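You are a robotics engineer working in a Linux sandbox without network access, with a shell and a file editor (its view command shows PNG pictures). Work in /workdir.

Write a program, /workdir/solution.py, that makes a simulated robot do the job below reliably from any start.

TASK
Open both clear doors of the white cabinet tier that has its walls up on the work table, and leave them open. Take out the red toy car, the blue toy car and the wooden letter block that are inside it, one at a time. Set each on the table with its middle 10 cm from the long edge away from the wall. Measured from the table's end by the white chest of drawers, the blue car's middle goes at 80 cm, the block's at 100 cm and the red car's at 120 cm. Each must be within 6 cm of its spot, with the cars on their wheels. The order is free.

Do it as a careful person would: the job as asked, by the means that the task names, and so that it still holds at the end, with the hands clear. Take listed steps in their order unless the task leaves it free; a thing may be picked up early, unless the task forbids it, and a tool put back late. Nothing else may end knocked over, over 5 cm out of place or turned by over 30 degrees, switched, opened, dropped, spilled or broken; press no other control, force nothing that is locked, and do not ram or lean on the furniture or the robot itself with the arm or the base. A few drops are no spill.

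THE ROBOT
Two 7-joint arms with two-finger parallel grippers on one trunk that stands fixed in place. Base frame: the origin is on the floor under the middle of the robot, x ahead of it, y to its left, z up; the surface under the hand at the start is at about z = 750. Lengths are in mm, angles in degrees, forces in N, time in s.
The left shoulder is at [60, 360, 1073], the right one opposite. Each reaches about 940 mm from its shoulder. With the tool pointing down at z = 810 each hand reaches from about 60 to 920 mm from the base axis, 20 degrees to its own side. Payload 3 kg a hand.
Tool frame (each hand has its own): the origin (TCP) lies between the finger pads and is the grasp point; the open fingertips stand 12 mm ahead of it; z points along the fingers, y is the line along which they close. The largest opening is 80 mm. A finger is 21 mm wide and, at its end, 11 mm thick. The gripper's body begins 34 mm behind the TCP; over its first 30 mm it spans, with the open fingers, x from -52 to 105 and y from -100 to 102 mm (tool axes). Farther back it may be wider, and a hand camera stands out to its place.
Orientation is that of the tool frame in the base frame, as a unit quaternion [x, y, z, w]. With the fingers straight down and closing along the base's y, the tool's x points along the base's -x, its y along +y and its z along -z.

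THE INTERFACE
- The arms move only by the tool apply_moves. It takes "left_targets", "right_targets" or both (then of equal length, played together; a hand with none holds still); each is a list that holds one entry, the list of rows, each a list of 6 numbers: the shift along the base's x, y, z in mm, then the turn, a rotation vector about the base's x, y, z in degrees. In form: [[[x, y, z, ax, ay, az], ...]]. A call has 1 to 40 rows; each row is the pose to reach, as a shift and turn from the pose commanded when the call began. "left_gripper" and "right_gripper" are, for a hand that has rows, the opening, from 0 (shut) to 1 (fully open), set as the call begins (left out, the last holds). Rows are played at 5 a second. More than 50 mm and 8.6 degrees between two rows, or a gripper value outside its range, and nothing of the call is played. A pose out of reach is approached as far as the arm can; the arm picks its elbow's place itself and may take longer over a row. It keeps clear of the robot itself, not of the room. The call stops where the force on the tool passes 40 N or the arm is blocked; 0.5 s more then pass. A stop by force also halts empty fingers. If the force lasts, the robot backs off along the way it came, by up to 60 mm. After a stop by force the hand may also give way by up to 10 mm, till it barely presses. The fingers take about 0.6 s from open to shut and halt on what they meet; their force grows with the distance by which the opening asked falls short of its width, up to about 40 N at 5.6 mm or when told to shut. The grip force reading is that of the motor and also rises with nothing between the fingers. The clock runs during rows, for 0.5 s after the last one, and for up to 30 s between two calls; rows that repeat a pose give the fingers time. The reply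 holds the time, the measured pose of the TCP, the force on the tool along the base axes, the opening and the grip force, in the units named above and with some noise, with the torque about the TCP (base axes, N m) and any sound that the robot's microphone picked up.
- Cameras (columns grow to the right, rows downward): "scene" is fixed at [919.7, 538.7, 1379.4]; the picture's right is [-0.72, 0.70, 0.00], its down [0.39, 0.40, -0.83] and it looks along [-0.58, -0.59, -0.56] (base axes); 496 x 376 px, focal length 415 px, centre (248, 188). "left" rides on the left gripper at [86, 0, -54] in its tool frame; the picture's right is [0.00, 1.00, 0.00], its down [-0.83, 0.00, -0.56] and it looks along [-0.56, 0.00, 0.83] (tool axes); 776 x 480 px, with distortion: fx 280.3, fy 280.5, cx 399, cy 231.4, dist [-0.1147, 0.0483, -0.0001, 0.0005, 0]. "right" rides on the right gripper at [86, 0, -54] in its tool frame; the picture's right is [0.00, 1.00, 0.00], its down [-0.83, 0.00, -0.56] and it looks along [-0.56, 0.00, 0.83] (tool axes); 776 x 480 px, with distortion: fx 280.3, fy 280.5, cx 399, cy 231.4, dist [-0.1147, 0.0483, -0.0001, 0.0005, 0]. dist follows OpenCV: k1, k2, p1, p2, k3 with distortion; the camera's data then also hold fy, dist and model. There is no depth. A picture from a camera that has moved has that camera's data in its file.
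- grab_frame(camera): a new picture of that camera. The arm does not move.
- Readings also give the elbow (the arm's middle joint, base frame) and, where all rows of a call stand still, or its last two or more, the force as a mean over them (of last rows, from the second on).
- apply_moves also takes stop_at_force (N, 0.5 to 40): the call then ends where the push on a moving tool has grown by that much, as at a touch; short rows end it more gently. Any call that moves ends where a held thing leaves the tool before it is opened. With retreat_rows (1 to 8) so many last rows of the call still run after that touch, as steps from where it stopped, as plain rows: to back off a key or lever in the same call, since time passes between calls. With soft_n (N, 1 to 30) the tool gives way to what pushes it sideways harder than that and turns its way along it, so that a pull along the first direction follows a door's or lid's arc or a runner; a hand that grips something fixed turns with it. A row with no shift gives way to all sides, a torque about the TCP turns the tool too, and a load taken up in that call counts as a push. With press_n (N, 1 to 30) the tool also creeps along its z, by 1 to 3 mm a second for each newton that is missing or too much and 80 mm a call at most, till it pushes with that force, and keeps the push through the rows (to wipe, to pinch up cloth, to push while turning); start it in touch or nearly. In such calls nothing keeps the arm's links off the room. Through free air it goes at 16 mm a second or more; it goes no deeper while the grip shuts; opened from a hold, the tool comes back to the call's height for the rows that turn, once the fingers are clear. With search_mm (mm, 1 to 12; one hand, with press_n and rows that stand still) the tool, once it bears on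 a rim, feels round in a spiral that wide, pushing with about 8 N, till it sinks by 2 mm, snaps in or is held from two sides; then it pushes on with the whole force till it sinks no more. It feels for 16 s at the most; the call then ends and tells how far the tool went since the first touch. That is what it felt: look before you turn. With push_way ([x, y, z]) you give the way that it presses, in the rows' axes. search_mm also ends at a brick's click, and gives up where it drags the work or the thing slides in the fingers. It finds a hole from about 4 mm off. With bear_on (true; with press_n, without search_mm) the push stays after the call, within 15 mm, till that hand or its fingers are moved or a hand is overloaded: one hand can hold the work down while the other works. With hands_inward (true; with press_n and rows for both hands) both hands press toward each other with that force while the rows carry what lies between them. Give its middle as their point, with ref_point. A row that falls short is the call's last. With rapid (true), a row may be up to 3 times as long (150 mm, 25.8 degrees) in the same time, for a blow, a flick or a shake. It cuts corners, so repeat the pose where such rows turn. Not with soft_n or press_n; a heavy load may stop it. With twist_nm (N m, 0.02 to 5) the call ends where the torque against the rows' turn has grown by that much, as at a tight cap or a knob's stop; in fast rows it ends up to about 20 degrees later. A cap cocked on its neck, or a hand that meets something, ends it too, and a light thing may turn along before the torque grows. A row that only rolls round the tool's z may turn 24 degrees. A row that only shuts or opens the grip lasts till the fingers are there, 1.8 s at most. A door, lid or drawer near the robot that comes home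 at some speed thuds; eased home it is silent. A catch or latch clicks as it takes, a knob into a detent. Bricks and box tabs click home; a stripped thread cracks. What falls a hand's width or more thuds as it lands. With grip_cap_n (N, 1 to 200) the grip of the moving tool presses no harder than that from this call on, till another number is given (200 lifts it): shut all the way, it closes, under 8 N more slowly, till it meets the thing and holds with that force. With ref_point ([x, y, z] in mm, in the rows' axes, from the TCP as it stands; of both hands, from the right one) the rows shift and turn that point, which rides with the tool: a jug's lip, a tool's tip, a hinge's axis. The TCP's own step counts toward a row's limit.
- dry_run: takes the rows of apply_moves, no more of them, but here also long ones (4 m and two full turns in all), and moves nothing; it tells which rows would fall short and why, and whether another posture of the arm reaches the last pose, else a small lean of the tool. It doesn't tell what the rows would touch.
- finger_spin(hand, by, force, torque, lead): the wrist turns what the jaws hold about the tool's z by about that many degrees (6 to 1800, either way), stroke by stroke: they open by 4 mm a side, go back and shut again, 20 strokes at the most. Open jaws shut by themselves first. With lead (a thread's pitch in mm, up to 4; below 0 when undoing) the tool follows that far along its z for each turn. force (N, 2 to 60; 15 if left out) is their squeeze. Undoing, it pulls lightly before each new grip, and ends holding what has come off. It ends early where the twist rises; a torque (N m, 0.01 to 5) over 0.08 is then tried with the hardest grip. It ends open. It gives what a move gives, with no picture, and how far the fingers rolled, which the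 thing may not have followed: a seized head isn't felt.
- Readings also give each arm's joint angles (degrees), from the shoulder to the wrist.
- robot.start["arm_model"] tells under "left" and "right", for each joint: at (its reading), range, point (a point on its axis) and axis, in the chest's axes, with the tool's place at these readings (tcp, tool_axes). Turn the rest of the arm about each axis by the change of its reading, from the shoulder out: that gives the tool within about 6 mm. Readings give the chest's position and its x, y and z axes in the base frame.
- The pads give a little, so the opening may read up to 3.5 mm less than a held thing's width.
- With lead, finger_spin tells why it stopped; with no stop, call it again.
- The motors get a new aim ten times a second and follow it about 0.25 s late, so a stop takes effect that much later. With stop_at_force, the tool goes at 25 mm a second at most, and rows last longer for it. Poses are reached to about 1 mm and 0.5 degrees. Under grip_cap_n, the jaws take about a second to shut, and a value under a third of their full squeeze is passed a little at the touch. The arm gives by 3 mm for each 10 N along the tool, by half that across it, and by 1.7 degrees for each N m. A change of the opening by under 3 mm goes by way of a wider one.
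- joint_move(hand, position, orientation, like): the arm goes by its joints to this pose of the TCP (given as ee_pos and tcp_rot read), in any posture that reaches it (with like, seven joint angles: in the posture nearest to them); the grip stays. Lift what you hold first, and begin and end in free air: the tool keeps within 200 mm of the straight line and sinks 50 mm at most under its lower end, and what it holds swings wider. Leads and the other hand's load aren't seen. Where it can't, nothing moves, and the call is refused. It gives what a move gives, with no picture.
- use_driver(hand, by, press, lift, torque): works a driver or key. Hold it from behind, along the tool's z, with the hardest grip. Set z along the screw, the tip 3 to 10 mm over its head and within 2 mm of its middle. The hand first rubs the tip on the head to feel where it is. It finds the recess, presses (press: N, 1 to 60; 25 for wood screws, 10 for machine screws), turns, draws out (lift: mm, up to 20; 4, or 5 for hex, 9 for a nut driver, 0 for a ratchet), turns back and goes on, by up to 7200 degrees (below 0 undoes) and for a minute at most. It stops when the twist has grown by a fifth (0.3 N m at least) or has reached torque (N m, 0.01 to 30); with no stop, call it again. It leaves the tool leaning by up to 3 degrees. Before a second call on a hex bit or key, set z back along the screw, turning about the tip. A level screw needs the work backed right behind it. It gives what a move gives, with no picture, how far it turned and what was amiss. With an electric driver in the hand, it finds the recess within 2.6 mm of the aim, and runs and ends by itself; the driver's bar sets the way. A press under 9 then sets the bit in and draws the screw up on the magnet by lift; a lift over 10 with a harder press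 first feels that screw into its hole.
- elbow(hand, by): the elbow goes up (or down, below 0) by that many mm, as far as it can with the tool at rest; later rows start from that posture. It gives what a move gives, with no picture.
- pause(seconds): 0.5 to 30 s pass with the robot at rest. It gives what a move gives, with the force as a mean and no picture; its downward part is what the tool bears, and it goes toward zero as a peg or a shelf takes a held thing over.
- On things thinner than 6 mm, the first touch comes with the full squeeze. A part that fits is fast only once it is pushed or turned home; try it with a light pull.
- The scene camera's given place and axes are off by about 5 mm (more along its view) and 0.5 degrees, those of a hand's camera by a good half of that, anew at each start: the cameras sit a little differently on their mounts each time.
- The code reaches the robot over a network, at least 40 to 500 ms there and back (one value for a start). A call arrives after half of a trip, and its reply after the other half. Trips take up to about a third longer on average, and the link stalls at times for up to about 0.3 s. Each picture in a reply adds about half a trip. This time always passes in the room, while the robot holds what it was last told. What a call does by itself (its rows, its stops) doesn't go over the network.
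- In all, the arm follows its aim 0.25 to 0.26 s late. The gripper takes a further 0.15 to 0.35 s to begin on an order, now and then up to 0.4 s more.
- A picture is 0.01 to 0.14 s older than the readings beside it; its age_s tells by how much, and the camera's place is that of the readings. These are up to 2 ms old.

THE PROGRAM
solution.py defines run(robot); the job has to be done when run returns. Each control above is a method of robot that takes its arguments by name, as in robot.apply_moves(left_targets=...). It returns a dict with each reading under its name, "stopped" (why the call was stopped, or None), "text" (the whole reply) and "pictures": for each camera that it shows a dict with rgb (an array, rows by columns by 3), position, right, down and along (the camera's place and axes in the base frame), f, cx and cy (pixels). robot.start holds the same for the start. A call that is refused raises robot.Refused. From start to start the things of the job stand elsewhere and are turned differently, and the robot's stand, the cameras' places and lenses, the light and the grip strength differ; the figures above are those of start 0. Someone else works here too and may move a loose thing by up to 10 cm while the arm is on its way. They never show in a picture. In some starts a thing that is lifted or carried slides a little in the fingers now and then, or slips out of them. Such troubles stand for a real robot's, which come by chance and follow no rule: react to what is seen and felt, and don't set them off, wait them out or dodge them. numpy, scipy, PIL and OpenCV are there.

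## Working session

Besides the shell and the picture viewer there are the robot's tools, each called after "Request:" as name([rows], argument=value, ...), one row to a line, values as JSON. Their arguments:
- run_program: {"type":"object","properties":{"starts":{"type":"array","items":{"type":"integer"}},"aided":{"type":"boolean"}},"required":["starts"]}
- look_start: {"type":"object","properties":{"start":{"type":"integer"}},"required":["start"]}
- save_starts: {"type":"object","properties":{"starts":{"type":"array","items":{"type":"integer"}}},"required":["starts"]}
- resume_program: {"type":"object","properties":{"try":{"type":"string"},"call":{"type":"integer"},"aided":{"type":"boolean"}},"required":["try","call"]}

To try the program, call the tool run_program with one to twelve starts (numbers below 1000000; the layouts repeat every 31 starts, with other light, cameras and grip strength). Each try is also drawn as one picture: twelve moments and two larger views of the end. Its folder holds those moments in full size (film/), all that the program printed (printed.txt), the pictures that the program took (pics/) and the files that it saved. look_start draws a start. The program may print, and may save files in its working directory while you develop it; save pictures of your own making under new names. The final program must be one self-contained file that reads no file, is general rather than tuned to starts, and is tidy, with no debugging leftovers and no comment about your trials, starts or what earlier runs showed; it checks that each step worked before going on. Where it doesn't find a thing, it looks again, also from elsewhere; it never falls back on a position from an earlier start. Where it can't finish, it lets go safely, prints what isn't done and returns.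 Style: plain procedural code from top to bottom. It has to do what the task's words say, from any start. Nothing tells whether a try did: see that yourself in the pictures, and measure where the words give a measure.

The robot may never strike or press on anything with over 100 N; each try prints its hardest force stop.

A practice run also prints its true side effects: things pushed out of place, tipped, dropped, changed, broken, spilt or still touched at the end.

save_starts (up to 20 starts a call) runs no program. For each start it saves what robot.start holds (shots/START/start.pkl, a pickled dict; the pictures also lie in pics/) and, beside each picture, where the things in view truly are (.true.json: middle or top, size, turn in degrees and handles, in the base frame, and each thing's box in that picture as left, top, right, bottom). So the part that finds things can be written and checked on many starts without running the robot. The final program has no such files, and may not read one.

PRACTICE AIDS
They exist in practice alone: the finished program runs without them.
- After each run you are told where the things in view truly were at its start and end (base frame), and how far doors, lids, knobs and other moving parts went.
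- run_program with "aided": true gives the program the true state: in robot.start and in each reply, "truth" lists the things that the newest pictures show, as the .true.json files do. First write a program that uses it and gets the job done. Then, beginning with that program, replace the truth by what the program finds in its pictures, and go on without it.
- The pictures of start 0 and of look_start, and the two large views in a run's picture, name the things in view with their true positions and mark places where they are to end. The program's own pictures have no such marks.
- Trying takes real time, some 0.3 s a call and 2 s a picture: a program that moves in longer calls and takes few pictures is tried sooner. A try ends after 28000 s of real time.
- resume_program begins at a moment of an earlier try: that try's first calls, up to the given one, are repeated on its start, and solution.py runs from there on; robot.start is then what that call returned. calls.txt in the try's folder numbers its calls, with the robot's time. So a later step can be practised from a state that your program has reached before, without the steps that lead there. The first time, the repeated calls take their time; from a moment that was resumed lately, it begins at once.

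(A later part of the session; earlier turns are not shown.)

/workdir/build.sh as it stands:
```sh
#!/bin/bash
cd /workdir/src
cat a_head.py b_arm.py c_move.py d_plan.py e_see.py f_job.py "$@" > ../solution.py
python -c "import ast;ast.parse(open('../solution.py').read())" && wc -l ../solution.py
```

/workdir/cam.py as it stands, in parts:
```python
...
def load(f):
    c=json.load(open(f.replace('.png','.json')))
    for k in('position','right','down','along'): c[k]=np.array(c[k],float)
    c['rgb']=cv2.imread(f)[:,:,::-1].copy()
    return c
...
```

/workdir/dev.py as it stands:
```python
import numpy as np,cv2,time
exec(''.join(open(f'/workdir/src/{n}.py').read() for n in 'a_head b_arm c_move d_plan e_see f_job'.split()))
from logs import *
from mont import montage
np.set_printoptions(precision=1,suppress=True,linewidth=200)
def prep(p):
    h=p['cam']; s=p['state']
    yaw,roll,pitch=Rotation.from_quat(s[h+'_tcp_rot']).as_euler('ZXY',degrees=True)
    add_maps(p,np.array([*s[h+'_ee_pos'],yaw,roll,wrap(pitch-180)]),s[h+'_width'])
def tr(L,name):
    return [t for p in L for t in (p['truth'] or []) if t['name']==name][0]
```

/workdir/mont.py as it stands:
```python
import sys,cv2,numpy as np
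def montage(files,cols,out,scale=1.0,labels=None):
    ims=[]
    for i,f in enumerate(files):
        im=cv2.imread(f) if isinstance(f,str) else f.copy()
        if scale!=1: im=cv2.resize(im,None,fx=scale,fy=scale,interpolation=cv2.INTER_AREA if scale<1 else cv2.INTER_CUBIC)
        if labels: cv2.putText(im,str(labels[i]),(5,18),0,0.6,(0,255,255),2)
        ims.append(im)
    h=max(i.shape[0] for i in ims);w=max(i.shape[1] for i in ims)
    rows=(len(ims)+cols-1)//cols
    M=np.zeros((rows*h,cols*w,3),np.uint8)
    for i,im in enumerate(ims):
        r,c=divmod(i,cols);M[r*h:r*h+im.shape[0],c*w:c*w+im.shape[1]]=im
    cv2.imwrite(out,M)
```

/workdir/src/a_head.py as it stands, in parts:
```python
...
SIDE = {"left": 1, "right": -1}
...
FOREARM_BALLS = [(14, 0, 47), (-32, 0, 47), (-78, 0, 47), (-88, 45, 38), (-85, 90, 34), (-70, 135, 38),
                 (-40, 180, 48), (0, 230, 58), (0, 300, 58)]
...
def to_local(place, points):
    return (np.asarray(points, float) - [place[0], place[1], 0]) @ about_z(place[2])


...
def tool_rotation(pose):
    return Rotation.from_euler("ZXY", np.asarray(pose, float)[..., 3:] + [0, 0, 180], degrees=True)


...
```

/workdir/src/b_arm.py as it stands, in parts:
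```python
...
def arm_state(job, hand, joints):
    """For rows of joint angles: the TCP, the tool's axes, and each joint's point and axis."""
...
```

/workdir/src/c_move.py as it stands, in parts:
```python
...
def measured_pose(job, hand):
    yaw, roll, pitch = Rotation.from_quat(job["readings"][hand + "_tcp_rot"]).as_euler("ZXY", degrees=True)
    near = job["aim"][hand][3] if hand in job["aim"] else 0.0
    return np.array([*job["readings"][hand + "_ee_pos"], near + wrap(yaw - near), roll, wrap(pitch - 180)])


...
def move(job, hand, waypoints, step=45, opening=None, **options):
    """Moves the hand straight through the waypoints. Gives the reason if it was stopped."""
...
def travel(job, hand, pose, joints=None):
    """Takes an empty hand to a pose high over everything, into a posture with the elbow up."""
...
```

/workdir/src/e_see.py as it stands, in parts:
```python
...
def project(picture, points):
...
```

```bash
cd /workdir && cat src/dev_log.py logs.py; ls runs; ls runs/008_start0; cat runs/008_start0/dev.txt | cut -c1-260 | head -200
```

```text
import pickle,time
LOG=[]; OUT=open('dev.txt','w')
def say(*a): print(*a,file=OUT,flush=True)
np.set_printoptions(precision=1,suppress=True,linewidth=200)
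class Spy:
    def __init__(s,robot): s.r=robot; s.start=robot.start; s.Refused=robot.Refused; s.last=dict(robot.start); s.truth=robot.start.get('truth'); s.n=0
    def __getattr__(s,name):
        def call(**kw):
            try: r=getattr(s.r,name)(**kw)
            except s.Refused as e:
                say('  REFUSED',name,e); raise
            s.truth=r.get('truth'); s.n+=1
            if name=='grab_frame':
                p=dict(r['pictures'][kw['camera']]); p['truth']=r.get('truth'); p['cam']=kw['camera']; p['tag']=str(s.n)
                p['state']={k:v for k,v in s.last.items() if k.startswith(('left_','right_','time'))}
                LOG.append(p)
                say(s.n,'PIC',len(LOG)-1,*([[(t['name'][:3],*map(int,t['centre']),t['yaw'],t['tilt']) for t in r['truth'] if t['name'] in('toy car','letter block')],[t['centre'][:2] for t in r['truth'] if t['name']=='base tier door frame'],[t['now'] for t in r['truth'] if t['name'] in('base tier left door','base tier right door')]] if r.get('truth') else []))
            elif 'time_s' in r:
                s.last.update(r)
                h=kw.get('hand') or ('left' if 'left_targets' in kw else 'right')
                std=('left_','right_','chest','time_s','left joints','right joints')
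                say(s.n,'%5.1f'%r['time_s'],name[0],h[0],np.round(r[h+'_ee_pos']).astype(int),'F',np.round(r[h+'_ft_force']).astype(int),'w',r[h+'_width'],'J',np.round(r[h+'_joint angles']).astype(int),*[l[:130] for l in r['text'].split('\n') if not l.startswith(std)])
            return r
        return call
def traced(f,show):
    def g(*a,**k):
        t=time.process_time(); r=f(*a,**k); say('    >',f.__name__,show(a,r),'%.1fs'%(time.process_time()-t)); return r
    return g
see_table=traced(see_table,lambda a,r:r); see_tier=traced(see_tier,lambda a,r:r)
see_car=traced(see_car,lambda a,r:r and (a[2],r['place'],r['roll'],round(float(r['match']),2)))
see_block=traced(see_block,lambda a,r:r and (r['place'],r['floor'],round(float(r['match']),2)))
plan_fetch=traced(plan_fetch,lambda a,r:r and (a[1],r['hand'],r['in'][3],round(float(r['gap'])),r['joints'].round(),r['out'][4]))
_run=run
def run(robot):
    try: _run(Spy(robot))
    finally: pickle.dump(LOG,open('log.pkl','wb'))
import pickle,glob,numpy as np
def log(run): return pickle.load(open(f'/workdir/runs/{run}/log.pkl','rb'))
RUNS=['006_start0']+[f'007_start{s}' for s in (2,3,8,18,23,5)]
002_start1
004_start0
005_start0
006_start0
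007_start18
007_start2
007_start23
007_start3
007_start5
007_start8
008_start0
008_start18
008_start2
008_start5
calls.txt
dev.txt
film
film.png
log.pkl
pics
printed.txt
solution.py
1   1.1 a l [ 537  247 1076] F [0 0 0] w 80.0 J [  7 -10   6 129   1  61  12]
2   3.7 j l [ 400  500 1100] F [ 0  1 -1] w 80.0 J [-23 -34   0 147   0  67 -22]
3   4.7 a r [ 618 -292 1076] F [ 1  0 -1] w 79.8 J [  5   2   2 115   0  63   7]
4   7.6 j r [ 380 -620 1100] F [ 0  0 -1] w 79.8 J [-36 -29   0 146  -8  57  47]
5 PIC 0 [('toy', 740, 110, 794, -90.0, 0), ('toy', 740, -110, 794, -90.0, 0), ('let', 710, 0, 781, -90.0, 0)] [] [0.0, 0.0]
    > see_table [ 180.5 -994.2   -0.1] 0.2s
6  12.3 j r [ 430    0 1090] F [ 0  0 -1] w 79.8 J [ 42  -6   2 123   0  63  44]
7 PIC 1 [('toy', 740, 110, 794, -90.0, 0), ('toy', 740, -110, 794, -90.0, 0), ('let', 710, 0, 781, -90.0, 0)] [[559.0, 0.0]] [0.0, 0.0]
    > see_tier [556.2   0.    0. ] 1.0s
8  15.6 j r [ 487    0 1075] F [0 1 0] w 79.8 J [ 40   2   1 116   0  62  40]
9 PIC 2 [('toy', 740, 110, 794, -90.0, 0), ('toy', 740, -110, 794, -90.0, 0), ('let', 710, 0, 781, -90.0, 0)] [[559.0, 0.0]] [0.0, 0.0]
    > see_tier [556.9   0.6  -0.2] 0.2s
10  19.8 j r [ 561 -139 1085] F [ 0 -1  1] w 79.8 J [ 30  -1  -6 117   0  64 -66]
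11  21.9 a r [ 561 -139 1037] F [ 0 -1  0] w 79.8 J [ 17  30   1  81  13 112 -71]
12  25.6 a r [ 559 -140  966] F [-1  0  0] w 79.8 J [ 17  33   2  87  13 103 -73]
13  29.7 a r [ 520 -139  965] F [0 0 0] w 79.8 J [ 18  27   2  97  13  99 -73] stopped in row 17 (right hand): the force on the tool changed by as much as was asked; the commanded pose now lies on the row's li
14  31.2 a r [ 562 -140  964] F [1 0 1] w 79.8 J [ 17  34   2  86  12 103 -73]
15  33.2 a r [ 564 -141 1048] F [0 0 0] w 79.8 J [ 16  31   3  79  13 114 -71]
16  34.1 a r [ 563 -140 1076] F [ 0  0 -1] w 79.8 J [ 15  30   3  76  13 117 -70]
17  39.2 j r [ 508  -70 1075] F [0 1 0] w 79.8 J [ 34  -2  -1 121   0  62 104]
18  40.9 a r [508 -71 991] F [1 0 0] w 44.1 J [ 34   3  -1 127   0  50 104]
19  43.6 a r [509 -71 942] F [-1 -1  2] w 44.1 J [ 33   8  -1 130   0  42 104]
20  48.4 a r [508 -71 942] F [ 0 -1  3] w 4.3 J [ 33   8  -1 130   0  42 104]
21  50.1 a r [508 -71 942] F [-1 -1  2] w 16.3 J [ 33   8  -1 130   0  43 104]
22  55.7 a r [ 451 -317  945] F [0 0 0] w 16.3 J [ 30 -16 -26 156 -10  39 -31]
23  58.2 a r [ 451 -317  945] F [ 1 -2  0] w 4.4 J [ 30 -16 -26 156 -11  39 -31]
24  59.6 a r [ 451 -317  944] F [1 0 0] w 16.3 J [ 30 -16 -26 156 -11  39 -31]
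25  61.0 a r [ 451 -317  945] F [ 0 -1  0] w 44.4 J [ 30 -16 -26 156 -11  39 -31]
26  62.4 a r [ 453 -314 1074] F [ 0  1 -1] w 44.4 J [ 29 -29 -20 145 -11  62 -29]
27  64.0 a r [ 453 -314 1074] F [0 0 0] w 80.0 J [ 29 -29 -20 145 -11  62 -29]
28  66.4 j r [ 400 -500 1099] F [0 0 0] w 80.0 J [-22 -33   0 147   0  67 -23]
29  69.9 j l [ 487    2 1075] F [0 0 0] w 80.0 J [ 28   2  12 116   0  62  40]
30 PIC 3 [('toy', 739, 110, 794, -90.0, 0), ('toy', 739, -110, 794, -90.0, 0), ('let', 709, 0, 781, -90.0, 0)] [[558.0, 0.0]] [0.0, 134.3]
    > see_tier [554.4   0.   -0.2] 0.2s
31  74.8 j l [ 560  140 1084] F [-1 -1  1] w 80.0 J [ 19  -1   5 118   0  63 -66]
32  76.9 a l [ 559  140 1037] F [ 0  0 -1] w 80.0 J [ 18  30   0  81  14 112 -72]
33  80.6 a l [559 137 963] F [0 0 1] w 80.0 J [ 18  34   1  86  13 103 -73]
34  84.6 a l [520 140 964] F [0 0 1] w 80.0 J [ 18  27   1  97  14  99 -73] stopped in row 16 (left hand): the force on the tool changed by as much as was asked; the commanded pose now lies on the row's lin
35  85.8 a l [560 141 966] F [1 0 0] w 80.0 J [ 17  34   1  86  13 104 -73]
36  87.1 a l [ 560  140 1047] F [0 0 0] w 80.0 J [ 17  30   2  80  13 113 -71]
37  88.0 a l [ 562  141 1074] F [0 0 0] w 80.0 J [ 16  29   2  77  13 116 -70]
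38  93.1 j l [ 506   71 1075] F [0 0 0] w 80.0 J [ 35  -3  -2 121   0  62 104]
39  94.8 a l [505  72 991] F [0 0 0] w 43.7 J [ 34   3  -1 128   0  50 104]
40  97.5 a l [507  73 943] F [0 0 0] w 43.7 J [ 34   7  -1 130   0  43 104]
41 102.0 a l [507  72 943] F [0 0 0] w 4.5 J [ 34   7  -1 130   0  43 103]
42 103.4 a l [506  73 943] F [0 1 1] w 16.7 J [ 34   7  -1 130   0  43 104]
43 109.0 a l [448 319 944] F [ 0  0 -1] w 16.7 J [ 31 -17 -27 156 -12  39 -31]
44 111.0 a l [448 319 944] F [1 1 0] w 4.5 J [ 31 -17 -26 156 -12  39 -30]
45 112.1 a l [448 319 944] F [ 0  0 -1] w 15.6 J [ 31 -17 -27 156 -12  39 -31]
46 113.5 a l [448 319 944] F [0 0 0] w 43.5 J [ 31 -17 -27 156 -12  39 -31]
47 114.9 a l [ 447  319 1072] F [ 0 -1 -1] w 43.5 J [ 29 -30 -21 147 -12  62 -29]
48 116.5 a l [ 447  319 1072] F [0 0 0] w 79.4 J [ 29 -30 -21 146 -12  62 -29]
49 119.2 j l [ 484    0 1075] F [0 1 0] w 79.4 J [ 39   2   1 116   0  63  40]
50 PIC 4 [('toy', 738, 110, 794, -90.0, 0), ('toy', 738, -110, 794, -90.0, 0), ('let', 708, 0, 781, -90.0, 0)] [[557.0, 0.0]] [134.4, 134.3]
    > see_tier [553.1   0.    0. ] 0.3s
51 121.9 j l [ 653   30 1075] F [0 0 0] w 79.4 J [31 24 -2 86  1 71 28]
52 PIC 5 [('toy', 738, 110, 794, -90.0, 0), ('toy', 738, -110, 794, -90.0, 0), ('let', 708, 0, 781, -90.0, 0)] [[557.0, 0.0]] [134.4, 134.3]
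    > see_car ('red car', array([733.2, 109.4, 269.7]), 0, 1.03) 0.5s
    > see_car ('blue car', array([ 733.2, -110. ,  271.5]), 0, 0.91) 0.5s
    > see_block (array([705.6,  -1.2,   1.9]), 763.0, 0.89) 0.6s
    > plan_fetch ('red car', 'left', array([733.2, 109.4, 797.4, -90.3,   0. ,  10. ]), 23, array([ 29.,  12.,  -1., 101.,  -9.,  71., -59.]), array([282.7, 205.6, 784.4, -90.1,   0. ,  10. ])) 0.7s
53 127.6 j l [ 603   98 1075] F [0 0 1] w 79.4 J [ 26  12   2 102 -10  71 -58]
54 129.0 a l [ 713   99 1030] F [0 1 0] w 69.6 J [ 26  33  -2  77  -8  74 -64]
55 PIC 6 [('toy', 738, 110, 794, -90.0, 0), ('toy', 738, -110, 794, -90.0, 0), ('let', 708, 0, 781, -90.0, 0)] [[557.0, 0.0]] [134.4, 134.3]
    > see_car ('red car', array([737.1, 111.5, 270.1]), 0, 1.21) 0.3s
56 137.3 a l [737 102 856] F [ 0 -1  0] w 69.6 J [ 24  48  -2  78  -9  59 -62]
57 PIC 7 [('toy', 738, 110, 794, -90.0, 0), ('toy', 738, -110, 794, -90.0, 0), ('let', 708, 0, 781, -90.0, 0)] [[557.0, 0.0]] [134.4, 134.3]
    > see_car ('red car', array([737.4, 110.5, 270. ]), 0, 1.12) 0.7s
58 141.6 a l [740 108 799] F [ 0 -1  1] w 69.6 J [ 24  54  -2  76 -10  54 -62]
59 143.4 a l [740 108 799] F [0 0 0] w 37.7 J [ 24  54  -2  76 -10  54 -62]
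60 145.0 a l [738  99 860] F [ 0  0 -2] w 37.7 J [ 24  48  -1  77 -10  60 -62]
61 147.4 a l [ 712   94 1026] F [0 0 0] w 0.0 J [ 26  33  -2  77  -8  74 -63] heard: thud stopped in row 6 (left hand): the held thing left the tool; the commanded pose is now the measured one
62 148.6 a l [ 700   95 1073] F [ 0  0 -1] w 0.0 J [ 26  30  -2  76  -8  79 -64]
63 150.2 a l [ 700   95 1073] F [0 1 0] w 80.2 J [ 26  30  -2  76  -8  79 -64]
64 153.6 j l [ 483    0 1075] F [0 0 0] w 80.2 J [ 42   1  -1 116   0  62  40]
65 PIC 8 [('toy', 726, 97, 794, -90.0, 0), ('toy', 738, -110, 794, -90.0, 0), ('let', 708, 0, 781, -90.0, 0)] [[557.0, 0.0]] [134.4, 134.3]
    > see_tier [553.1  -1.2   0.2] 0.3s
66 156.2 j l [ 654   29 1076] F [0 0 0] w 80.2 J [30 24 -1 85  0 71 29]
67 PIC 9 [('toy', 726, 97, 794, -90.0, 0), ('toy', 738, -110, 794, -90.0, 0), ('let', 708, 0, 781, -90.0, 0)] [[557.0, 0.0]] [134.4, 134.3]
    > see_car ('red car', array([721.6,  96. , 269.1]), 0, 1.11) 0.3s
    > see_car ('blue car', array([ 733.8, -110.4,  271.4]), 0, 0.98) 0.3s
    > see_block (array([705.6,  -1.2,   0. ]), 763.0, 0.88) 0.4s
    > plan_fetch ('red car', 'left', array([721.6,  96. , 796. , -90.9,   0. ,   0. ]), 21, array([ 26.,   9.,   0., 106.,  -0.,  65., -65.]), array([282.7, 205.6, 783. , -90.1,   0. ,   0. ])) 0.5s
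68 161.2 j l [ 603   96 1075] F [0 0 0] w 80.2 J [ 22   9   5 106  -1  65 -64]
69 163.3 a l [ 719   97 1027] F [0 0 0] w 69.9 J [ 23  31  -1  81   1  68 -69]
70 PIC 10 [('toy', 726, 97, 794, -90.0, 0), ('toy', 738, -110, 794, -90.0, 0), ('let', 708, 0, 781, -90.0, 0)] [[557.0, 0.0]] [134.4, 134.3]
    > see_car ('red car', array([725.4,  98.1, 268.9]), 0, 1.18) 0.4s
71 172.3 a l [721  98 862] F [ 0 -1  0] w 69.9 J [ 22  43   0  87   0  50 -69]
72 PIC 11 [('toy', 726, 97, 794, -90.0, 0), ('toy', 738, -110, 794, -90.0, 0), ('let', 708, 0, 781, -90.0, 0)] [[557.0, 0.0]] [134.4, 134.3]
    > see_car ('red car', array([725.7,  95.9, 269. ]), 0, 1.11) 0.4s
73 176.6 a l [725  94 793] F [0 0 1] w 69.9 J [ 23  50  -2  84   1  45 -70]
74 178.7 a l [726  94 793] F [0 0 0] w 37.9 J [ 23  51  -2  84   1  45 -70]
75 180.2 a l [724  98 856] F [ 0  0 -1] w 37.9 J [ 23  44  -2  86   1  50 -70]
76 182.7 a l [ 714   96 1029] F [0 0 0] w 0.1 J [ 22  30   0  82   0  68 -69] heard: thud stopped in row 6 (left hand): the held thing left the tool; the commanded pose is now the measured one
77 183.9 a l [ 699   96 1075] F [0 1 0] w 0.1 J [ 22  26   0  82   0  72 -68]
78 185.8 a l [ 699   96 1076] F [-1  1  0] w 79.8 J [ 22  26   0  82   0  72 -68]
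79 189.4 j l [ 483   -2 1076] F [1 0 1] w 79.8 J [ 40   1   0 116   0  62  41]
80 PIC 12 [('toy', 720, 105, 794, -92.0, 0), ('toy', 738, -110, 794, -90.0, 0), ('let', 708, 0, 781, -90.0, 0)] [[557.0, 0.0]] [134.4, 134.3]
    > see_tier [553.1  -1.2   0. ] 0.3s
81 192.0 j l [ 653   29 1075] F [-1 -1  0] w 79.8 J [29 24  0 86  0 71 29]
82 PIC 13 [('toy', 720, 105, 794, -92.0, 0), ('toy', 738, -110, 794, -90.0, 0), ('let', 708, 0, 781, -90.0, 0)] [[557.0, 0.0]] [134.4, 134.3]
    > see_car ('red car', array([716.3, 104.6, 267.7]), 0, 1.1) 0.4s
    > see_car ('blue car', array([ 733.1, -110.3,  270. ]), 0, 0.99) 0.3s
    > see_block (array([705. ,  -1.2,   1.9]), 763.0, 0.81) 0.4s
    > plan_fetch ('red car', 'left', array([716.3, 104.6, 797.4,  87.7,   0. ,  10. ]), 21, array([ 21.,   7.,   1., 111.,  11.,  60., 105.]), array([282.7, 205.6, 784.4,  89.9,   0. ,  10. ])) 0.9s
83 197.1 j l [ 603  109 1075] F [ 0  0 -1] w 79.8 J [ 26   7  -4 110  12  60 104]
84 198.6 a l [ 716  108 1027] F [ 0  0 -1] w 69.5 J [ 19  28   0  87  11  63 102]
85 PIC 14 [('toy', 720, 105, 794, -92.0, 0), ('toy', 738, -110, 794, -90.0, 0), ('let', 708, 0, 781, -90.0, 0)] [[557.0, 0.0]] [134.4, 134.3]
    > see_car ('red car', array([719.8, 102.5, 267.9]), 0, 1.2) 0.4s
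86 206.8 a l [720 116 863] F [ 0  0 -1] w 69.5 J [18 40  1 92 13 46 97]
87 PIC 15 [('toy', 720, 105, 794, -92.0, 0), ('toy', 738, -110, 794, -90.0, 0), ('let', 708, 0, 781, -90.0, 0)] [[557.0, 0.0]] [134.4, 134.3]
    > see_car ('red car', array([719.7, 104.4, 268.4]), 0, 1.15) 0.5s
88 211.1 a l [720 106 797] F [0 0 0] w 69.5 J [19 48  1 90 14 41 97]
89 213.1 a l [720 106 798] F [0 1 0] w 37.5 J [19 48  1 90 14 41 97]
90 214.9 a l [719 113 862] F [ 0  0 -1] w 37.5 J [19 40  0 92 13 46 97]
91 216.8 a l [ 717  109 1026] F [0 1 0] w 37.5 J [ 19  28  -1  87  11  63 101]
92 221.6 a l [283 205 820] F [ 1 -1 -2] w 37.5 J [ 32  -4  16 174  72   8  66]
93 224.5 a l [283 206 784] F [ 1 -1  0] w 37.5 J [ 32   9  15 165 102   4  35] stopped in row 11 (left hand): the force on the tool changed by as much as was asked; the commanded pose now lies on the row's lin
94 226.8 a l [283 206 784] F [0 0 0] w 80.1 J [ 32   9  15 165 102   4  35]
95 229.8 a l [283 217 848] F [0 0 0] w 80.1 J [-52  25  91 158 131 -23  -7]
96 PIC 16 [('toy', 283, 205, 781, -90.0, 0), ('toy', 738, -110, 794, -90.0, 0), ('let', 708, 0, 781, -90.0, 0)] [[557.0, 0.0]] [134.4, 134.3]
    > see_car ('red car', array([282.6, 202. , 269.4]), 0, 0.92) 0.5s
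97 232.3 a l [284 218 925] F [0 0 1] w 80.1 J [-84  19 118 152 163 -33 -43] left hand out of reach, approached as far as the arm can: row 3 (row 3: joint 5, 6 at its end (1 is at the shoulder); short by 34.
    > plan_fetch ('blue car', 'right', array([ 733.1, -110.3,  797.4,   90. ,    0. ,   10. ]), 24, array([ 29.,  12.,  -1., 102.,  -9.,  71., -59.]), array([ 282. , -194.4,  784.4,   89.9,    0. ,   10. ])) 0.4s
98 233.7 a l [285 218 926] F [1 0 0] w 80.1 J [-84  20 118 152 163 -33 -43] left hand out of reach, approached as far as the arm can: row 1 (row 1: joint 5, 6 at its end (1 is at the shoulder); short by 38.
99 238.5 j l [ 399  501 1100] F [0 1 0] w 80.1 J [-24 -34   1 147   1  67 -23]
100 241.6 j r [ 603 -100 1076] F [-1  0  1] w 80.0 J [ 26  12   3 102 -10  72 -58]
101 243.8 a r [ 714 -100 1026] F [ 0 -1  1] w 70.1 J [ 25  33  -2  77  -8  74 -63]
102 PIC 17 [('toy', 283, 205, 781, -90.0, 0), ('toy', 751, -95, 794, -95.0, 0), ('let', 731, 18, 781, -95.0, 0)] [[581.0, 32.0]] [149.9, 136.7]
    > see_car ('blue car', array([749.5, -94.5, 264.6]), 0, 1.11) 0.3s
103 245.7 a r [ 702 -100 1076] F [0 1 0] w 70.1 J [ 26  29  -1  76  -9  79 -64]
104 246.9 a r [ 702 -100 1077] F [0 0 0] w 79.9 J [ 26  29  -1  76  -9  79 -64]
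105 250.3 j r [ 483   -1 1076] F [0 0 0] w 79.9 J [ 41   1   0 117   0  62  40]
106 PIC 18 [('toy', 283, 205, 781, -90.0, 0), ('toy', 751, -95, 794, -95.0, 0), ('let', 731, 18, 781, -95.0, 0)] [[581.0, 32.0]] [149.9, 136.7]
    > see_tier [578.4  32.   -5. ] 0.2s
107 253.1 j r [ 675   -7 1076] F [0 0 0] w 79.9 J [30 30 -1 76  1 74 34]
108 PIC 19 [('toy', 283, 205, 781, -90.0, 0), ('toy', 751, -95, 794, -95.0, 0), ('let', 731, 18, 781, -95.0, 0)] [[581.0, 32.0]] [149.9, 136.7]
    > see_car None 0.0s
    > see_car ('blue car', array([747.5, -93.2, 265.6]), 0, 1.01) 0.4s
    > see_block (array([729.6,  18.2,  -3.8]), 763.0, 0.9) 0.5s
    > plan_fetch ('blue car', 'right', array([747.5, -93.2, 797.4,  85.6,   0. ,  10. ]), 22, array([ 30.,  18.,  -1.,  94.,  -8.,  75., -53.]), array([ 282. , -194.4,  784.4,   89.9,    0. ,   10. ])) 0.7s
109 258.3 j r [ 620  -71 1076] F [0 0 1] w 79.9 J [ 30  18   0  94  -8  75 -53]
110 259.8 a r [ 727  -80 1026] F [1 0 0] w 70.0 J [ 26  38  -1  68  -8  78 -59]
111 PIC 20 [('toy', 283, 205, 781, -90.0, 0), ('toy', 751, -95, 794, -95.0, 0), ('let', 731, 18, 781, -95.0, 0)] [[581.0, 32.0]] [149.9, 136.7]
    > see_car ('blue car', array([749.8, -95.2, 264.4]), 0, 1.12) 0.4s
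112 268.0 a r [749 -84 861] F [0 0 0] w 70.0 J [ 24  52  -1  69  -9  64 -57]
113 PIC 21 [('toy', 283, 205, 781, -90.0, 0), ('toy', 751, -95, 794, -95.0, 0), ('let', 731, 18, 781, -95.0, 0)] [[581.0, 32.0]] [149.9, 136.7]
    > see_car ('blue car', array([750.7, -93. , 264.5]), 0, 1.1) 0.6s
114 272.5 a r [750 -93 800] F [0 1 1] w 70.0 J [ 24  57  -1  69  -9  58 -57] the right forearm leant on something, up to 12 N
115 274.5 a r [750 -94 799] F [0 0 3] w 37.7 J [ 24  57  -1  70  -9  58 -57] the right forearm leant on something, up to 10 N
116 276.1 a r [752 -87 862] F [ 0  0 -2] w 37.7 J [ 24  52  -1  69  -9  64 -58] the right forearm leant on something, up to 5 N
117 278.1 a r [ 726  -82 1026] F [ 0  1 -2] w 37.7 J [ 24  38   1  69  -9  78 -58]
118 283.1 a r [ 283 -193  819] F [ 0  0 -1] w 37.7 J [ 32  -5   3 172 -24  19 -31]
119 285.9 a r [ 282 -194  786] F [1 0 0] w 37.7 J [ 30   5   1 170 -41  13 -18] stopped in row 10 (right hand): the force on the tool changed by as much as was asked; the commanded pose now lies on the row's li
120 287.8 a r [ 282 -194  786] F [0 0 0] w 79.9 J [ 30   5   1 170 -41  13 -18]
121 289.5 a r [ 283 -183  849] F [1 1 0] w 79.9 J [ 35 -12   5 172 -15  27 -36]
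122 PIC 22 [('toy', 283, 205, 781, -90.0, 0), ('toy', 282, -194, 781, -90.0, 0), ('let', 728, 17, 781, -95.0, 0)] [[579.0, 32.0]] [149.7, 137.0]
    > see_car ('blue car', array([ 281. , -193. ,  268.2]), 0, 0.86) 0.7s
123 292.4 a r [ 284 -183 1072] F [1 0 0] w 79.9 J [ 40 -45   2 157  -6  75 -46]
    > plan_fetch ('block', 'left', array([729.6,  18.2, 784. , -93.8,   0. , -10. ]), 16, array([ 65.,  21., -44.,  97.,  26.,  66., -81.]), array([ 282.3,    5.6,  771. , -180.1,    0. ,  -10. ])) 0.8s
124 295.9 j r [ 400 -500 1100] F [-1  1  0] w 79.9 J [-22 -34   0 147   0  67 -23]
125 299.4 j l [ 629   38 1075] F [ 1 -1  0] w 80.1 J [ 64  21 -42  97  26  66 -80]
126 300.8 a l [ 729   31 1024] F [ 0 -1  1] w 68.1 J [ 49  43 -37  71  36  73 -85]
127 PIC 23 [('toy', 283, 205, 781, -90.0, 0), ('toy', 282, -194, 781, -90.0, 0), ('let', 728, 17, 781, -95.0, 0)] [[579.0, 32.0]] [149.7, 137.0]
    > see_block (array([728.4,  17. ,  -3.8]), 763.0, 0.97) 0.6s
128 309.7 a l [729  28 848] F [-1  0  0] w 68.1 J [ 46  54 -31  77  42  56 -90]
129 PIC 24 [('toy', 283, 205, 781, -90.0, 0), ('toy', 282, -194, 781, -90.0, 0), ('let', 728, 17, 781, -95.0, 0)] [[579.0, 32.0]] [149.7, 137.0]
    > see_block (array([728.1,  17.9,  -5.5]), 763.0, 1.0) 0.4s
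130 314.0 a l [726  17 783] F [ 0  0 -1] w 68.1 J [ 46  61 -28  74  44  52 -91]
131 316.2 a l [726  17 784] F [-1  0  0] w 35.2 J [ 46  61 -28  74  44  52 -91]
132 317.8 a l [728  28 848] F [0 0 0] w 35.2 J [ 47  54 -32  77  42  56 -90]
133 319.8 a l [ 730   30 1024] F [ 0  0 -1] w 35.2 J [ 48  42 -36  71  34  73 -84]
134 325.4 a l [284   7 807] F [0 1 0] w 35.2 J [  87   16  -27  147   35   29 -152]
135 328.2 a l [282   6 772] F [0 0 1] w 35.2 J [  83   22  -21  145   42   26 -157] stopped in row 10 (left hand): the force on the tool changed by as much as was asked; the commanded pose now lies on the row's lin
136 329.6 a l [282   6 772] F [-1  1  0] w 79.6 J [  83   22  -21  145   42   26 -157]
137 331.3 a l [294   5 837] F [ 0  0 -1] w 79.6 J [  86   11  -29  147   26   32 -146]
138 PIC 25 [('toy', 283, 205, 781, -90.0, 0), ('toy', 282, -194, 781, -90.0, 0), ('let', 282, 6, 768, -180.0, 0)] [[579.0, 32.0]] [149.7, 137.0]
    > see_block (array([287.1,   2. ,   0. ]), 750.0, 0.51) 0.3s
139 334.1 a l [ 297    5 1074] F [0 0 0] w 79.6 J [  85  -20  -29  136   -2   67 -122]
140 338.7 j l [ 508   38 1074] F [-1  0 -1] w 79.6 J [ 50   1 -14 117   0  62  30]
141 PIC 26 [('toy', 283, 205, 781, -90.0, 0), ('toy', 282, -194, 781, -90.0, 0), ('let', 282, 6, 768, -180.0, 0)] [[579.0, 32.0]] [149.7, 137.0]
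    > see_tier [573.4  31.2  -4.8] 0.3s
142 341.4 j l [ 676   52 1075] F [0 0 1] w 79.6 J [28 26 -1 83  1 72 21]
143 PIC 27 [('toy', 283, 205, 781, -90.0, 0), ('toy', 282, -194, 781, -90.0, 0), ('let', 282, 6, 768, -180.0, 0)] [[579.0, 32.0]] [149.7, 137.0]
    > see_car None 0.0s
    > see_car None 0.0s
    > see_block (array([ 711.6, -255. ,   32.5]), 750.0, 0.08) 0.4s
144 344.8 j l [ 332   36 1075] F [0 0 0] w 79.6 J [ 44 -18   3 137   7  67  44]
145 PIC 28 [('toy', 283, 205, 781, -90.0, 0), ('toy', 282, -194, 781, -90.0, 0), ('let', 282, 6, 768, -180.0, 0)] [[579.0, 32.0]] [149.7, 137.0]
    > see_car ('red car', array([279.4, 204.7, 270.1]), 0, 1.01) 0.4s
    > see_car ('blue car', array([ 278.4, -194.6,  271.1]), 0, 0.92) 0.4s
    > see_block (array([277.1,   6.2,   1.9]), 750.0, 0.7) 1.4s
146 350.5 j l [ 400  500 1100] F [0 0 0] w 79.6 J [-22 -34   0 147   0  67 -23]
```

```bash
cd /workdir && cat > fa.py <<'E'
from dev import *
import pickle
st=pickle.load(open('shots/0/start.pkl','rb'))
job={'readings':st,'arms':st['arm_model'],'tier':np.array([581,32,-5.]),'toys':{}}
J=np.array([[24,57,-1,69,-9,58,-57.]])
tcp,tool,points,axes=arm_state(job,'right',J)
print(tcp); print(points[0]); print(axes[0].round(2)*100)
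print(to_local(job['tier'],points[0]))
ab=np.array(FOREARM_BALLS,float)
back=axes[:,4]*np.sign(np.sum(axes[:,4]*(points[:,3]-points[:,5]),axis=1,keepdims=True))
c=points[:,5,None]+SIDE['right']*ab[:,:1]*axes[:,5,None]+ab[:,1:2]*back[:,None]
print(np.c_[to_local(job['tier'],c[0]),ab[:,2]])
E
python fa.py; grep -n "" runs/008_start0/calls.txt | sed -n '110,118p' | cut -c1-250; ls runs/008_start0/film; cat runs/008_start0/printed.txt
```

```text
[[751.6 -86.1 806. ]]
[[  60.  -359.9 1073. ]
 [  60.  -359.9 1073. ]
 [ 302.1 -252.1 1245.1]
 [ 343.7 -235.1 1175.9]
 [ 674.1  -94.3 1017. ]
 [ 674.1  -94.3 1017. ]
 [ 751.5  -70.1  904.7]]
[[  0.   0. 100.]
 [-41.  91.   0.]
 [ 77.  34.  54.]
 [-40.  92.  -1.]
 [ 75.  31. -59.]
 [-48.  87. -14.]
 [  0. -16. -99.]]
[[-484.9 -435.8 1073. ]
 [-484.9 -435.8 1073. ]
 [-253.1 -307.3 1245.1]
 [-213.1 -286.8 1175.9]
 [ 103.8 -117.7 1017. ]
 [ 103.8 -117.7 1017. ]
 [ 178.8  -86.8  904.7]]
[[ 111.5 -129.2 1019.    47. ]
 [  86.2  -91.4 1012.5   47. ]
 [  60.9  -53.5 1006.    47. ]
 [  23.2  -62.3 1031.1   38. ]
 [  -7.4  -81.8 1057.9   34. ]
 [ -31.3 -111.1 1086.5   38. ]
 [ -47.  -152.8 1117.2   48. ]
 [ -60.8 -204.6 1152.2   58. ]
 [-110.8 -231.1 1193.3   58. ]]
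110:110 259.8 s apply_moves
111:111 260.1 s grab_frame
112:112 268.0 s apply_moves
113:113 268.3 s grab_frame
114:114 272.5 s apply_moves
115:115 274.5 s apply_moves
116:116 276.1 s apply_moves
117:117 278.1 s apply_moves
118:118 283.1 s apply_moves
00_0s.png
01_22s.png
02_49s.png
03_75s.png
04_93s.png
05_115s.png
06_137s.png
07_163s.png
08_197s.png
09_253s.png
10_300s.png
11_351s.png
Done: both doors are open and the three toys are on their spots.
```

```bash
cd /workdir && cat > src/dev_probe.py <<'E'

def run(robot):
    import pickle
    job = {"robot": robot, "readings": dict(robot.start), "arms": robot.start["arm_model"], "aim": {},
           "table": None, "tier": None, "toys": {}, "open": [], "holding": None}
    for hand in SIDE:
        job["aim"][hand] = measured_pose(job, hand)
    out=[]
    def shot(cam):
        p=dict(robot.grab_frame(camera=cam)["pictures"][cam]); p['J']=job['readings']['right_joint angles']; p['tcp']=job['readings']['right_ee_pos']; p['cam']=cam; out.append(p)
    r=robot.dry_run(right_targets=[[[0,0,-100,0,0,0],[-350,50,-220,0,0,90],[-350,50,0,0,0,90],[500,0,0,0,0,0]]])
    print({k:v for k,v in r.items() if k not in('pictures',)})
    r=robot.dry_run(right_targets=[[[0,0,-100,0,0,0]]])
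    print({k:v for k,v in r.items() if k not in('pictures',)})
    travel(job,'right',(600,-200,1060,0,0,0))
    shot('scene')
    for pose in ((560,120,1330,-90,0,-60),(380,60,1250,-45,0,-70),(700,60,1250,-130,0,-70)):
        for sg in (1,):
            travel(job,'left',pose)
            print(job['aim']['left'])
            shot('left')
    pickle.dump(out,open('probe.pkl','wb'))
E
python - <<'E'
exec(open('/workdir/dev.py').read().split('from logs')[0])
for pose in ((560,120,1330,-90,0,-60),(560,120,1330,-90,0,60),(560,120,1330,90,0,60),(560,120,1330,90,0,-60)):
    R=tool_rotation(np.array(pose,float)); print(pose,R.apply([0,0,1]).round(2),R.apply([-.56,0,.83]).round(2),R.apply([86,0,-54]).round())
E
```

```text
(560, 120, 1330, -90, 0, -60) [ 0.   -0.87 -0.5 ] [ 0.   -1.    0.07] [ -0.  90. -47.]
(560, 120, 1330, -90, 0, 60) [-0.    0.87 -0.5 ] [-0.    0.44 -0.9 ] [  0.  -4. 101.]
(560, 120, 1330, 90, 0, 60) [-0.   -0.87 -0.5 ] [-0.   -0.44 -0.9 ] [  0.   4. 101.]
(560, 120, 1330, 90, 0, -60) [ 0.    0.87 -0.5 ] [0.   1.   0.07] [ -0. -90. -47.]
```

```bash
cd /workdir && python - <<'E'
s=open('src/dev_probe.py').read()
a=s.index("    travel(job,'right'"); b=s.index("    pickle.dump")
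s=s[:a]+'''    travel(job,'right',(470,-100,1075,0,0,0))
    move(job,'right',[(470,-100,880,0,0,0)])
    shot('scene')
    for pose in ((430,200,1150,-90,0,-45),(600,150,1150,-125,0,-45),(620,-20,1300,-160,0,-20)):
        travel(job,'left',pose)
        print(job['aim']['left'])
        shot('left')
'''+s[b:]
open('src/dev_probe.py','w').write(s)
E
./build.sh dev_probe.py
```

```text
851 ../solution.py
```

Request:
run_program(starts=[0], aided=true)

```text
start 0: the program ran to its end; ended at 17 s after 14 calls; force stops 0; side effects: none; picture: runs/009_start0/film.png
truly, at the start (base frame, mm): base tier left door middle [559.0, 109.0, 871.0], turned to 0.0 degrees (shut 0.0, open 150.0); base tier right door middle [559.0, -109.0, 871.0], turned to 0.0 degrees (shut 0.0, open 150.0); toy car middle [740.0, 110.0, 794.0], turned -90.0 degrees; work table front strip top [305.0, 0.0, 750.0], turned -90.0 degrees; toy car middle [740.0, -110.0, 794.0], turned -90.0 degrees; letter block middle [710.0, 0.0, 781.0], turned -90.0 degrees; base tier right snap bead middle [760.0, -233.0, 967.0], slid to 0.0 (shut 0.0, open 4.0); base tier right side panel middle [760.0, -235.0, 872.0], turned to 90.0 degrees (shut 0.0, open 90.0); base tier left snap bead middle [760.0, 233.0, 967.0], slid to 0.0 (shut 0.0, open 4.0); base tier front snap bead middle [561.0, 0.0, 967.0], slid to 0.0 (shut 0.0, open 4.0); base tier left side panel middle [760.0, 235.0, 872.0], turned to 90.0 degrees (shut 0.0, open 90.0); base tier door frame middle [559.0, 0.0, 846.0], turned to 90.0 degrees (shut 0.0, open 90.0); next tier right door middle [587.0, 461.0, 768.0], turned to -0.0 degrees (shut 0.0, open 150.0); next tier right side panel middle [685.0, 428.0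, 779.0], turned to -0.0 degrees (shut 0.0, open 90.0); rubber mallet middle [515.0, -470.0, 779.0], turned -86.0 degrees; next tier door frame middle [562.0, 570.0, 768.0], turned to -0.0 degrees (shut 0.0, open 90.0)
truly, at the end (base frame, mm): base tier left door middle [559.0, 109.0, 871.0], turned to 0.0 degrees (shut 0.0, open 150.0); base tier right door middle [559.0, -109.0, 871.0], turned to 0.0 degrees (shut 0.0, open 150.0); toy car middle [740.0, 110.0, 794.0], turned -90.0 degrees; work table front strip top [305.0, 0.0, 750.0], turned -90.0 degrees; toy car middle [740.0, -110.0, 794.0], turned -90.0 degrees; letter block middle [710.0, 0.0, 781.0], turned -90.0 degrees; base tier door frame middle [559.0, 0.0, 846.0], turned to 90.0 degrees (shut 0.0, open 90.0); base tier right side panel middle [760.0, -235.0, 872.0], turned to 90.0 degrees (shut 0.0, open 90.0); base tier right snap bead middle [760.0, -233.0, 967.0], slid to 0.0 (shut 0.0, open 4.0); base tier middle [760.0, 0.0, 769.0], turned -90.0 degrees; base tier left snap bead middle [760.0, 233.0, 967.0], slid to 0.0 (shut 0.0, open 4.0); base tier left side panel middle [760.0, 235.0, 872.0], turned to 90.0 degrees (shut 0.0, open 90.0)
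truly, parts that move: base tier left door turns from 0 (shut) to 150 (open) degrees: 0 at the start, 0 to 0 on the way, 0 at the end; base tier right door turns from 0 (shut) to 150 (open) degrees: 0 at the start, 0 to 0 on the way, 0 at the end; base tier right snap bead slides from 0 (shut) to 4 (open) mm: 0 at the start, 0 to 0 on the way, 0 at the end; base tier right side panel turns from 0 (shut) to 90 (open) degrees: 90 at the start, 90 to 90 on the way, 90 at the end; base tier left snap bead slides from 0 (shut) to 4 (open) mm: 0 at the start, 0 to 0 on the way, 0 at the end; base tier front snap bead slides from 0 (shut) to 4 (open) mm: 0 at the start, 0 to 0 on the way, 0 at the end; base tier left side panel turns from 0 (shut) to 90 (open) degrees: 90 at the start, 90 to 90 on the way, 90 at the end; base tier door frame turns from 0 (shut) to 90 (open) degrees: 90 at the start, 90 to 90 on the way, 90 at the end
front strip', 'top': [305.0, 0.0, 750.0], 'size': [1200.0, 240.0], 'yaw': -90.0}, {'name': 'toy car', 'centre': [740.0, -110.0, 794.0], 'size': [125.0, 62.0, 62.0], 'yaw': -90.0, 'tilt': 0, 'foot_top_z': [763.0, 825.0]}, {'name': 'letter block', 'centre': [710.0, 0.0, 781.0], 'size': [36.0, 36.0, 36.0], 'yaw': -90.0, 'tilt': 0, 'foot_top_z': [763.0, 799.0]}, {'name': 'base tier right snap bead', 'centre': [760.0, -233.0, 967.0], 'moves': 'slides', 'axis': [0.0, 0.0, -1.0], 'now': 0.0, 'shut_open': [0.0, 4.0]}, {'name': 'base tier right side panel', 'centre': [760.0, -235.0, 872.0], 'handles': [[760.0, -235.0, 952.0]], 'moves': 'turns', 'axis': [1.0, 0.0, 0.0], 'pivot': [760.0, -235.0, 779.0], 'now': 90.0, 'shut_open': [0.0, 90.0]}, {'name': 'base tier left snap bead', 'centre': [760.0, 233.0, 967.0], 'moves': 'slides', 'axis': [0.0, 0.0, -1.0], 'now':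 0.0, 'shut_open': [0.0, 4.0]}, {'name': 'base tier front snap bead', 'centre': [561.0, 0.0, 967.0], 'moves': 'slides', 'axis': [0.0, 0.0, -1.0], 'now': 0.0, 'shut_open': [0.0, 4.0]}, {'name': 'base tier left side panel', 'centre': [760.0, 235.0, 872.0], 'handles': [[760.0, 235.0, 952.0]], 'moves': 'turns', 'axis': [-1.0, 0.0, 0.0], 'pivot': [760.0, 235.0, 779.0], 'now': 90.0, 'shut_open': [0.0, 90.0]}, {'name': 'base tier door frame', 'centre': [559.0, 0.0, 846.0], 'handles': [[559.0, 0.0, 963.0]], 'moves': 'turns', 'axis': [0.0, -1.0, 0.0], 'pivot': [559.0, 0.0, 768.0], 'now': 90.0, 'shut_open': [0.0, 90.0]}, {'name': 'next tier right door', 'centre': [587.0, 461.0, 768.0], 'handles': [[587.0, 554.0, 770.0]], 'moves': 'turns', 'axis': [1.0, 0.0, 0.0], 'pivot': [506.0, 357.0, 768.0], 'now': -0.0, 'shut_open': [0.0, 150.0]}, {'name': 'next tier right side panel', 'centre': [685.0, 428.0, 779.0], 'handles': [[685.0, 508.0, 779.0]], 'moves': 'turns', 'axis': [1.0, 0.0, 0.0], 'pivot': [685.0, 335.0, 779.0], 'now': -0.0, 'shut_open': [0.0, 90.0]}, {'name': 'rubber mallet', 'centre': [515.0, -470.0, 779.0], 'size': [319.0, 101.0, 58.0], 'yaw': -86.0, 'tilt': 0, 'foot_top_z': [750.0, 808.0], 'handles': [[508.0, -370.0, 765.0]]}, {'name': 'next tier door frame', 'centre': [562.0, 570.0, 768.0], 'handles': [[679.0, 570.0, 768.0]], 'moves': 'turns', 'axis': [0.0, -1.0, 0.0], 'pivot': [484.0, 570.0, 768.0], 'now': -0.0, 'shut_open': [0.0, 90.0]}]}
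[ 430.  200. 1150.  -90.    0.  -45.]
[ 600.  150. 1150. -125.    0.  -45.]
[ 6.12100000e+02  3.36000000e+01  1.25660000e+03 -1.49036862e+02
  1.15763817e-01 -2.77586153e+01]
```

```bash
cd /workdir && sed -e "s/'truth': .*//" runs/009_start0/printed.txt | cut -c1-1500; cat > fa2.py <<'E'
from dev import *
import pickle,sys
st=pickle.load(open('shots/0/start.pkl','rb'))
job={'readings':st,'arms':st['arm_model']}
P=pickle.load(open('runs/009_start0/probe.pkl','rb'))
ims=[]
for p in P:
    if p['cam']=='scene': p['dist']=[0]*5; p['fy']=p['f']
    J=np.array([p['J']],float)
    tcp,tool,points,axes=arm_state(job,'right',J)
    off=np.array(p['tcp'])-tcp[0]
    ab=np.array(FOREARM_BALLS,float)
    back=axes[:,4]*np.sign(np.sum(axes[:,4]*(points[:,3]-points[:,5]),axis=1,keepdims=True))
    c=(points[:,5,None]+SIDE['right']*ab[:,:1]*axes[:,5,None]+ab[:,1:2]*back[:,None])[0]+off
    S=2 if p['cam']=='scene' else 1
    im=cv2.resize(p['rgb'],None,fx=S,fy=S,interpolation=cv2.INTER_CUBIC)
    for cc,r in zip(c,ab[:,2]):
        d=cc-p['position']; d/=np.linalg.norm(d); a=np.cross(d,[0,0,1]); a/=np.linalg.norm(a); b=np.cross(d,a)
        t=np.linspace(0,6.28,30)[:,None]
        px=project(p,cc+r*(a*np.cos(t)+b*np.sin(t)))*S
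        cv2.polylines(im,[px.astype(np.int32)],True,(255,0,0),1)
    ims.append(cv2.resize(im,(776,int(776*im.shape[0]/im.shape[1])))[:480] if S==2 else im)
cv2.imwrite('view/a.png',np.vstack([np.hstack(ims[:2]),np.hstack(ims[2:])])[...,::-1])
E
python fa2.py
```

```text
{'stopped': None, 'text': 'right hand would fall short: row 2, 3, 4 (row 2: joint 4 at its end (1 is at the shoulder); short by 10.0 mm and 2.0 degrees; no clear posture reaches the last pose from here)', 'right hand would fall short': 'row 2, 3, 4 (row 2: joint 4 at its end (1 is at the shoulder); short by 10.0 mm and 2.0 degrees; no clear posture reaches the last pose from here)', 
{'stopped': None, 'text': 'every row is in reach', 'every row is in reach': '', 
[ 430.  200. 1150.  -90.    0.  -45.]
[ 600.  150. 1150. -125.    0.  -45.]
[ 6.12100000e+02  3.36000000e+01  1.25660000e+03 -1.49036862e+02
  1.15763817e-01 -2.77586153e+01]
```

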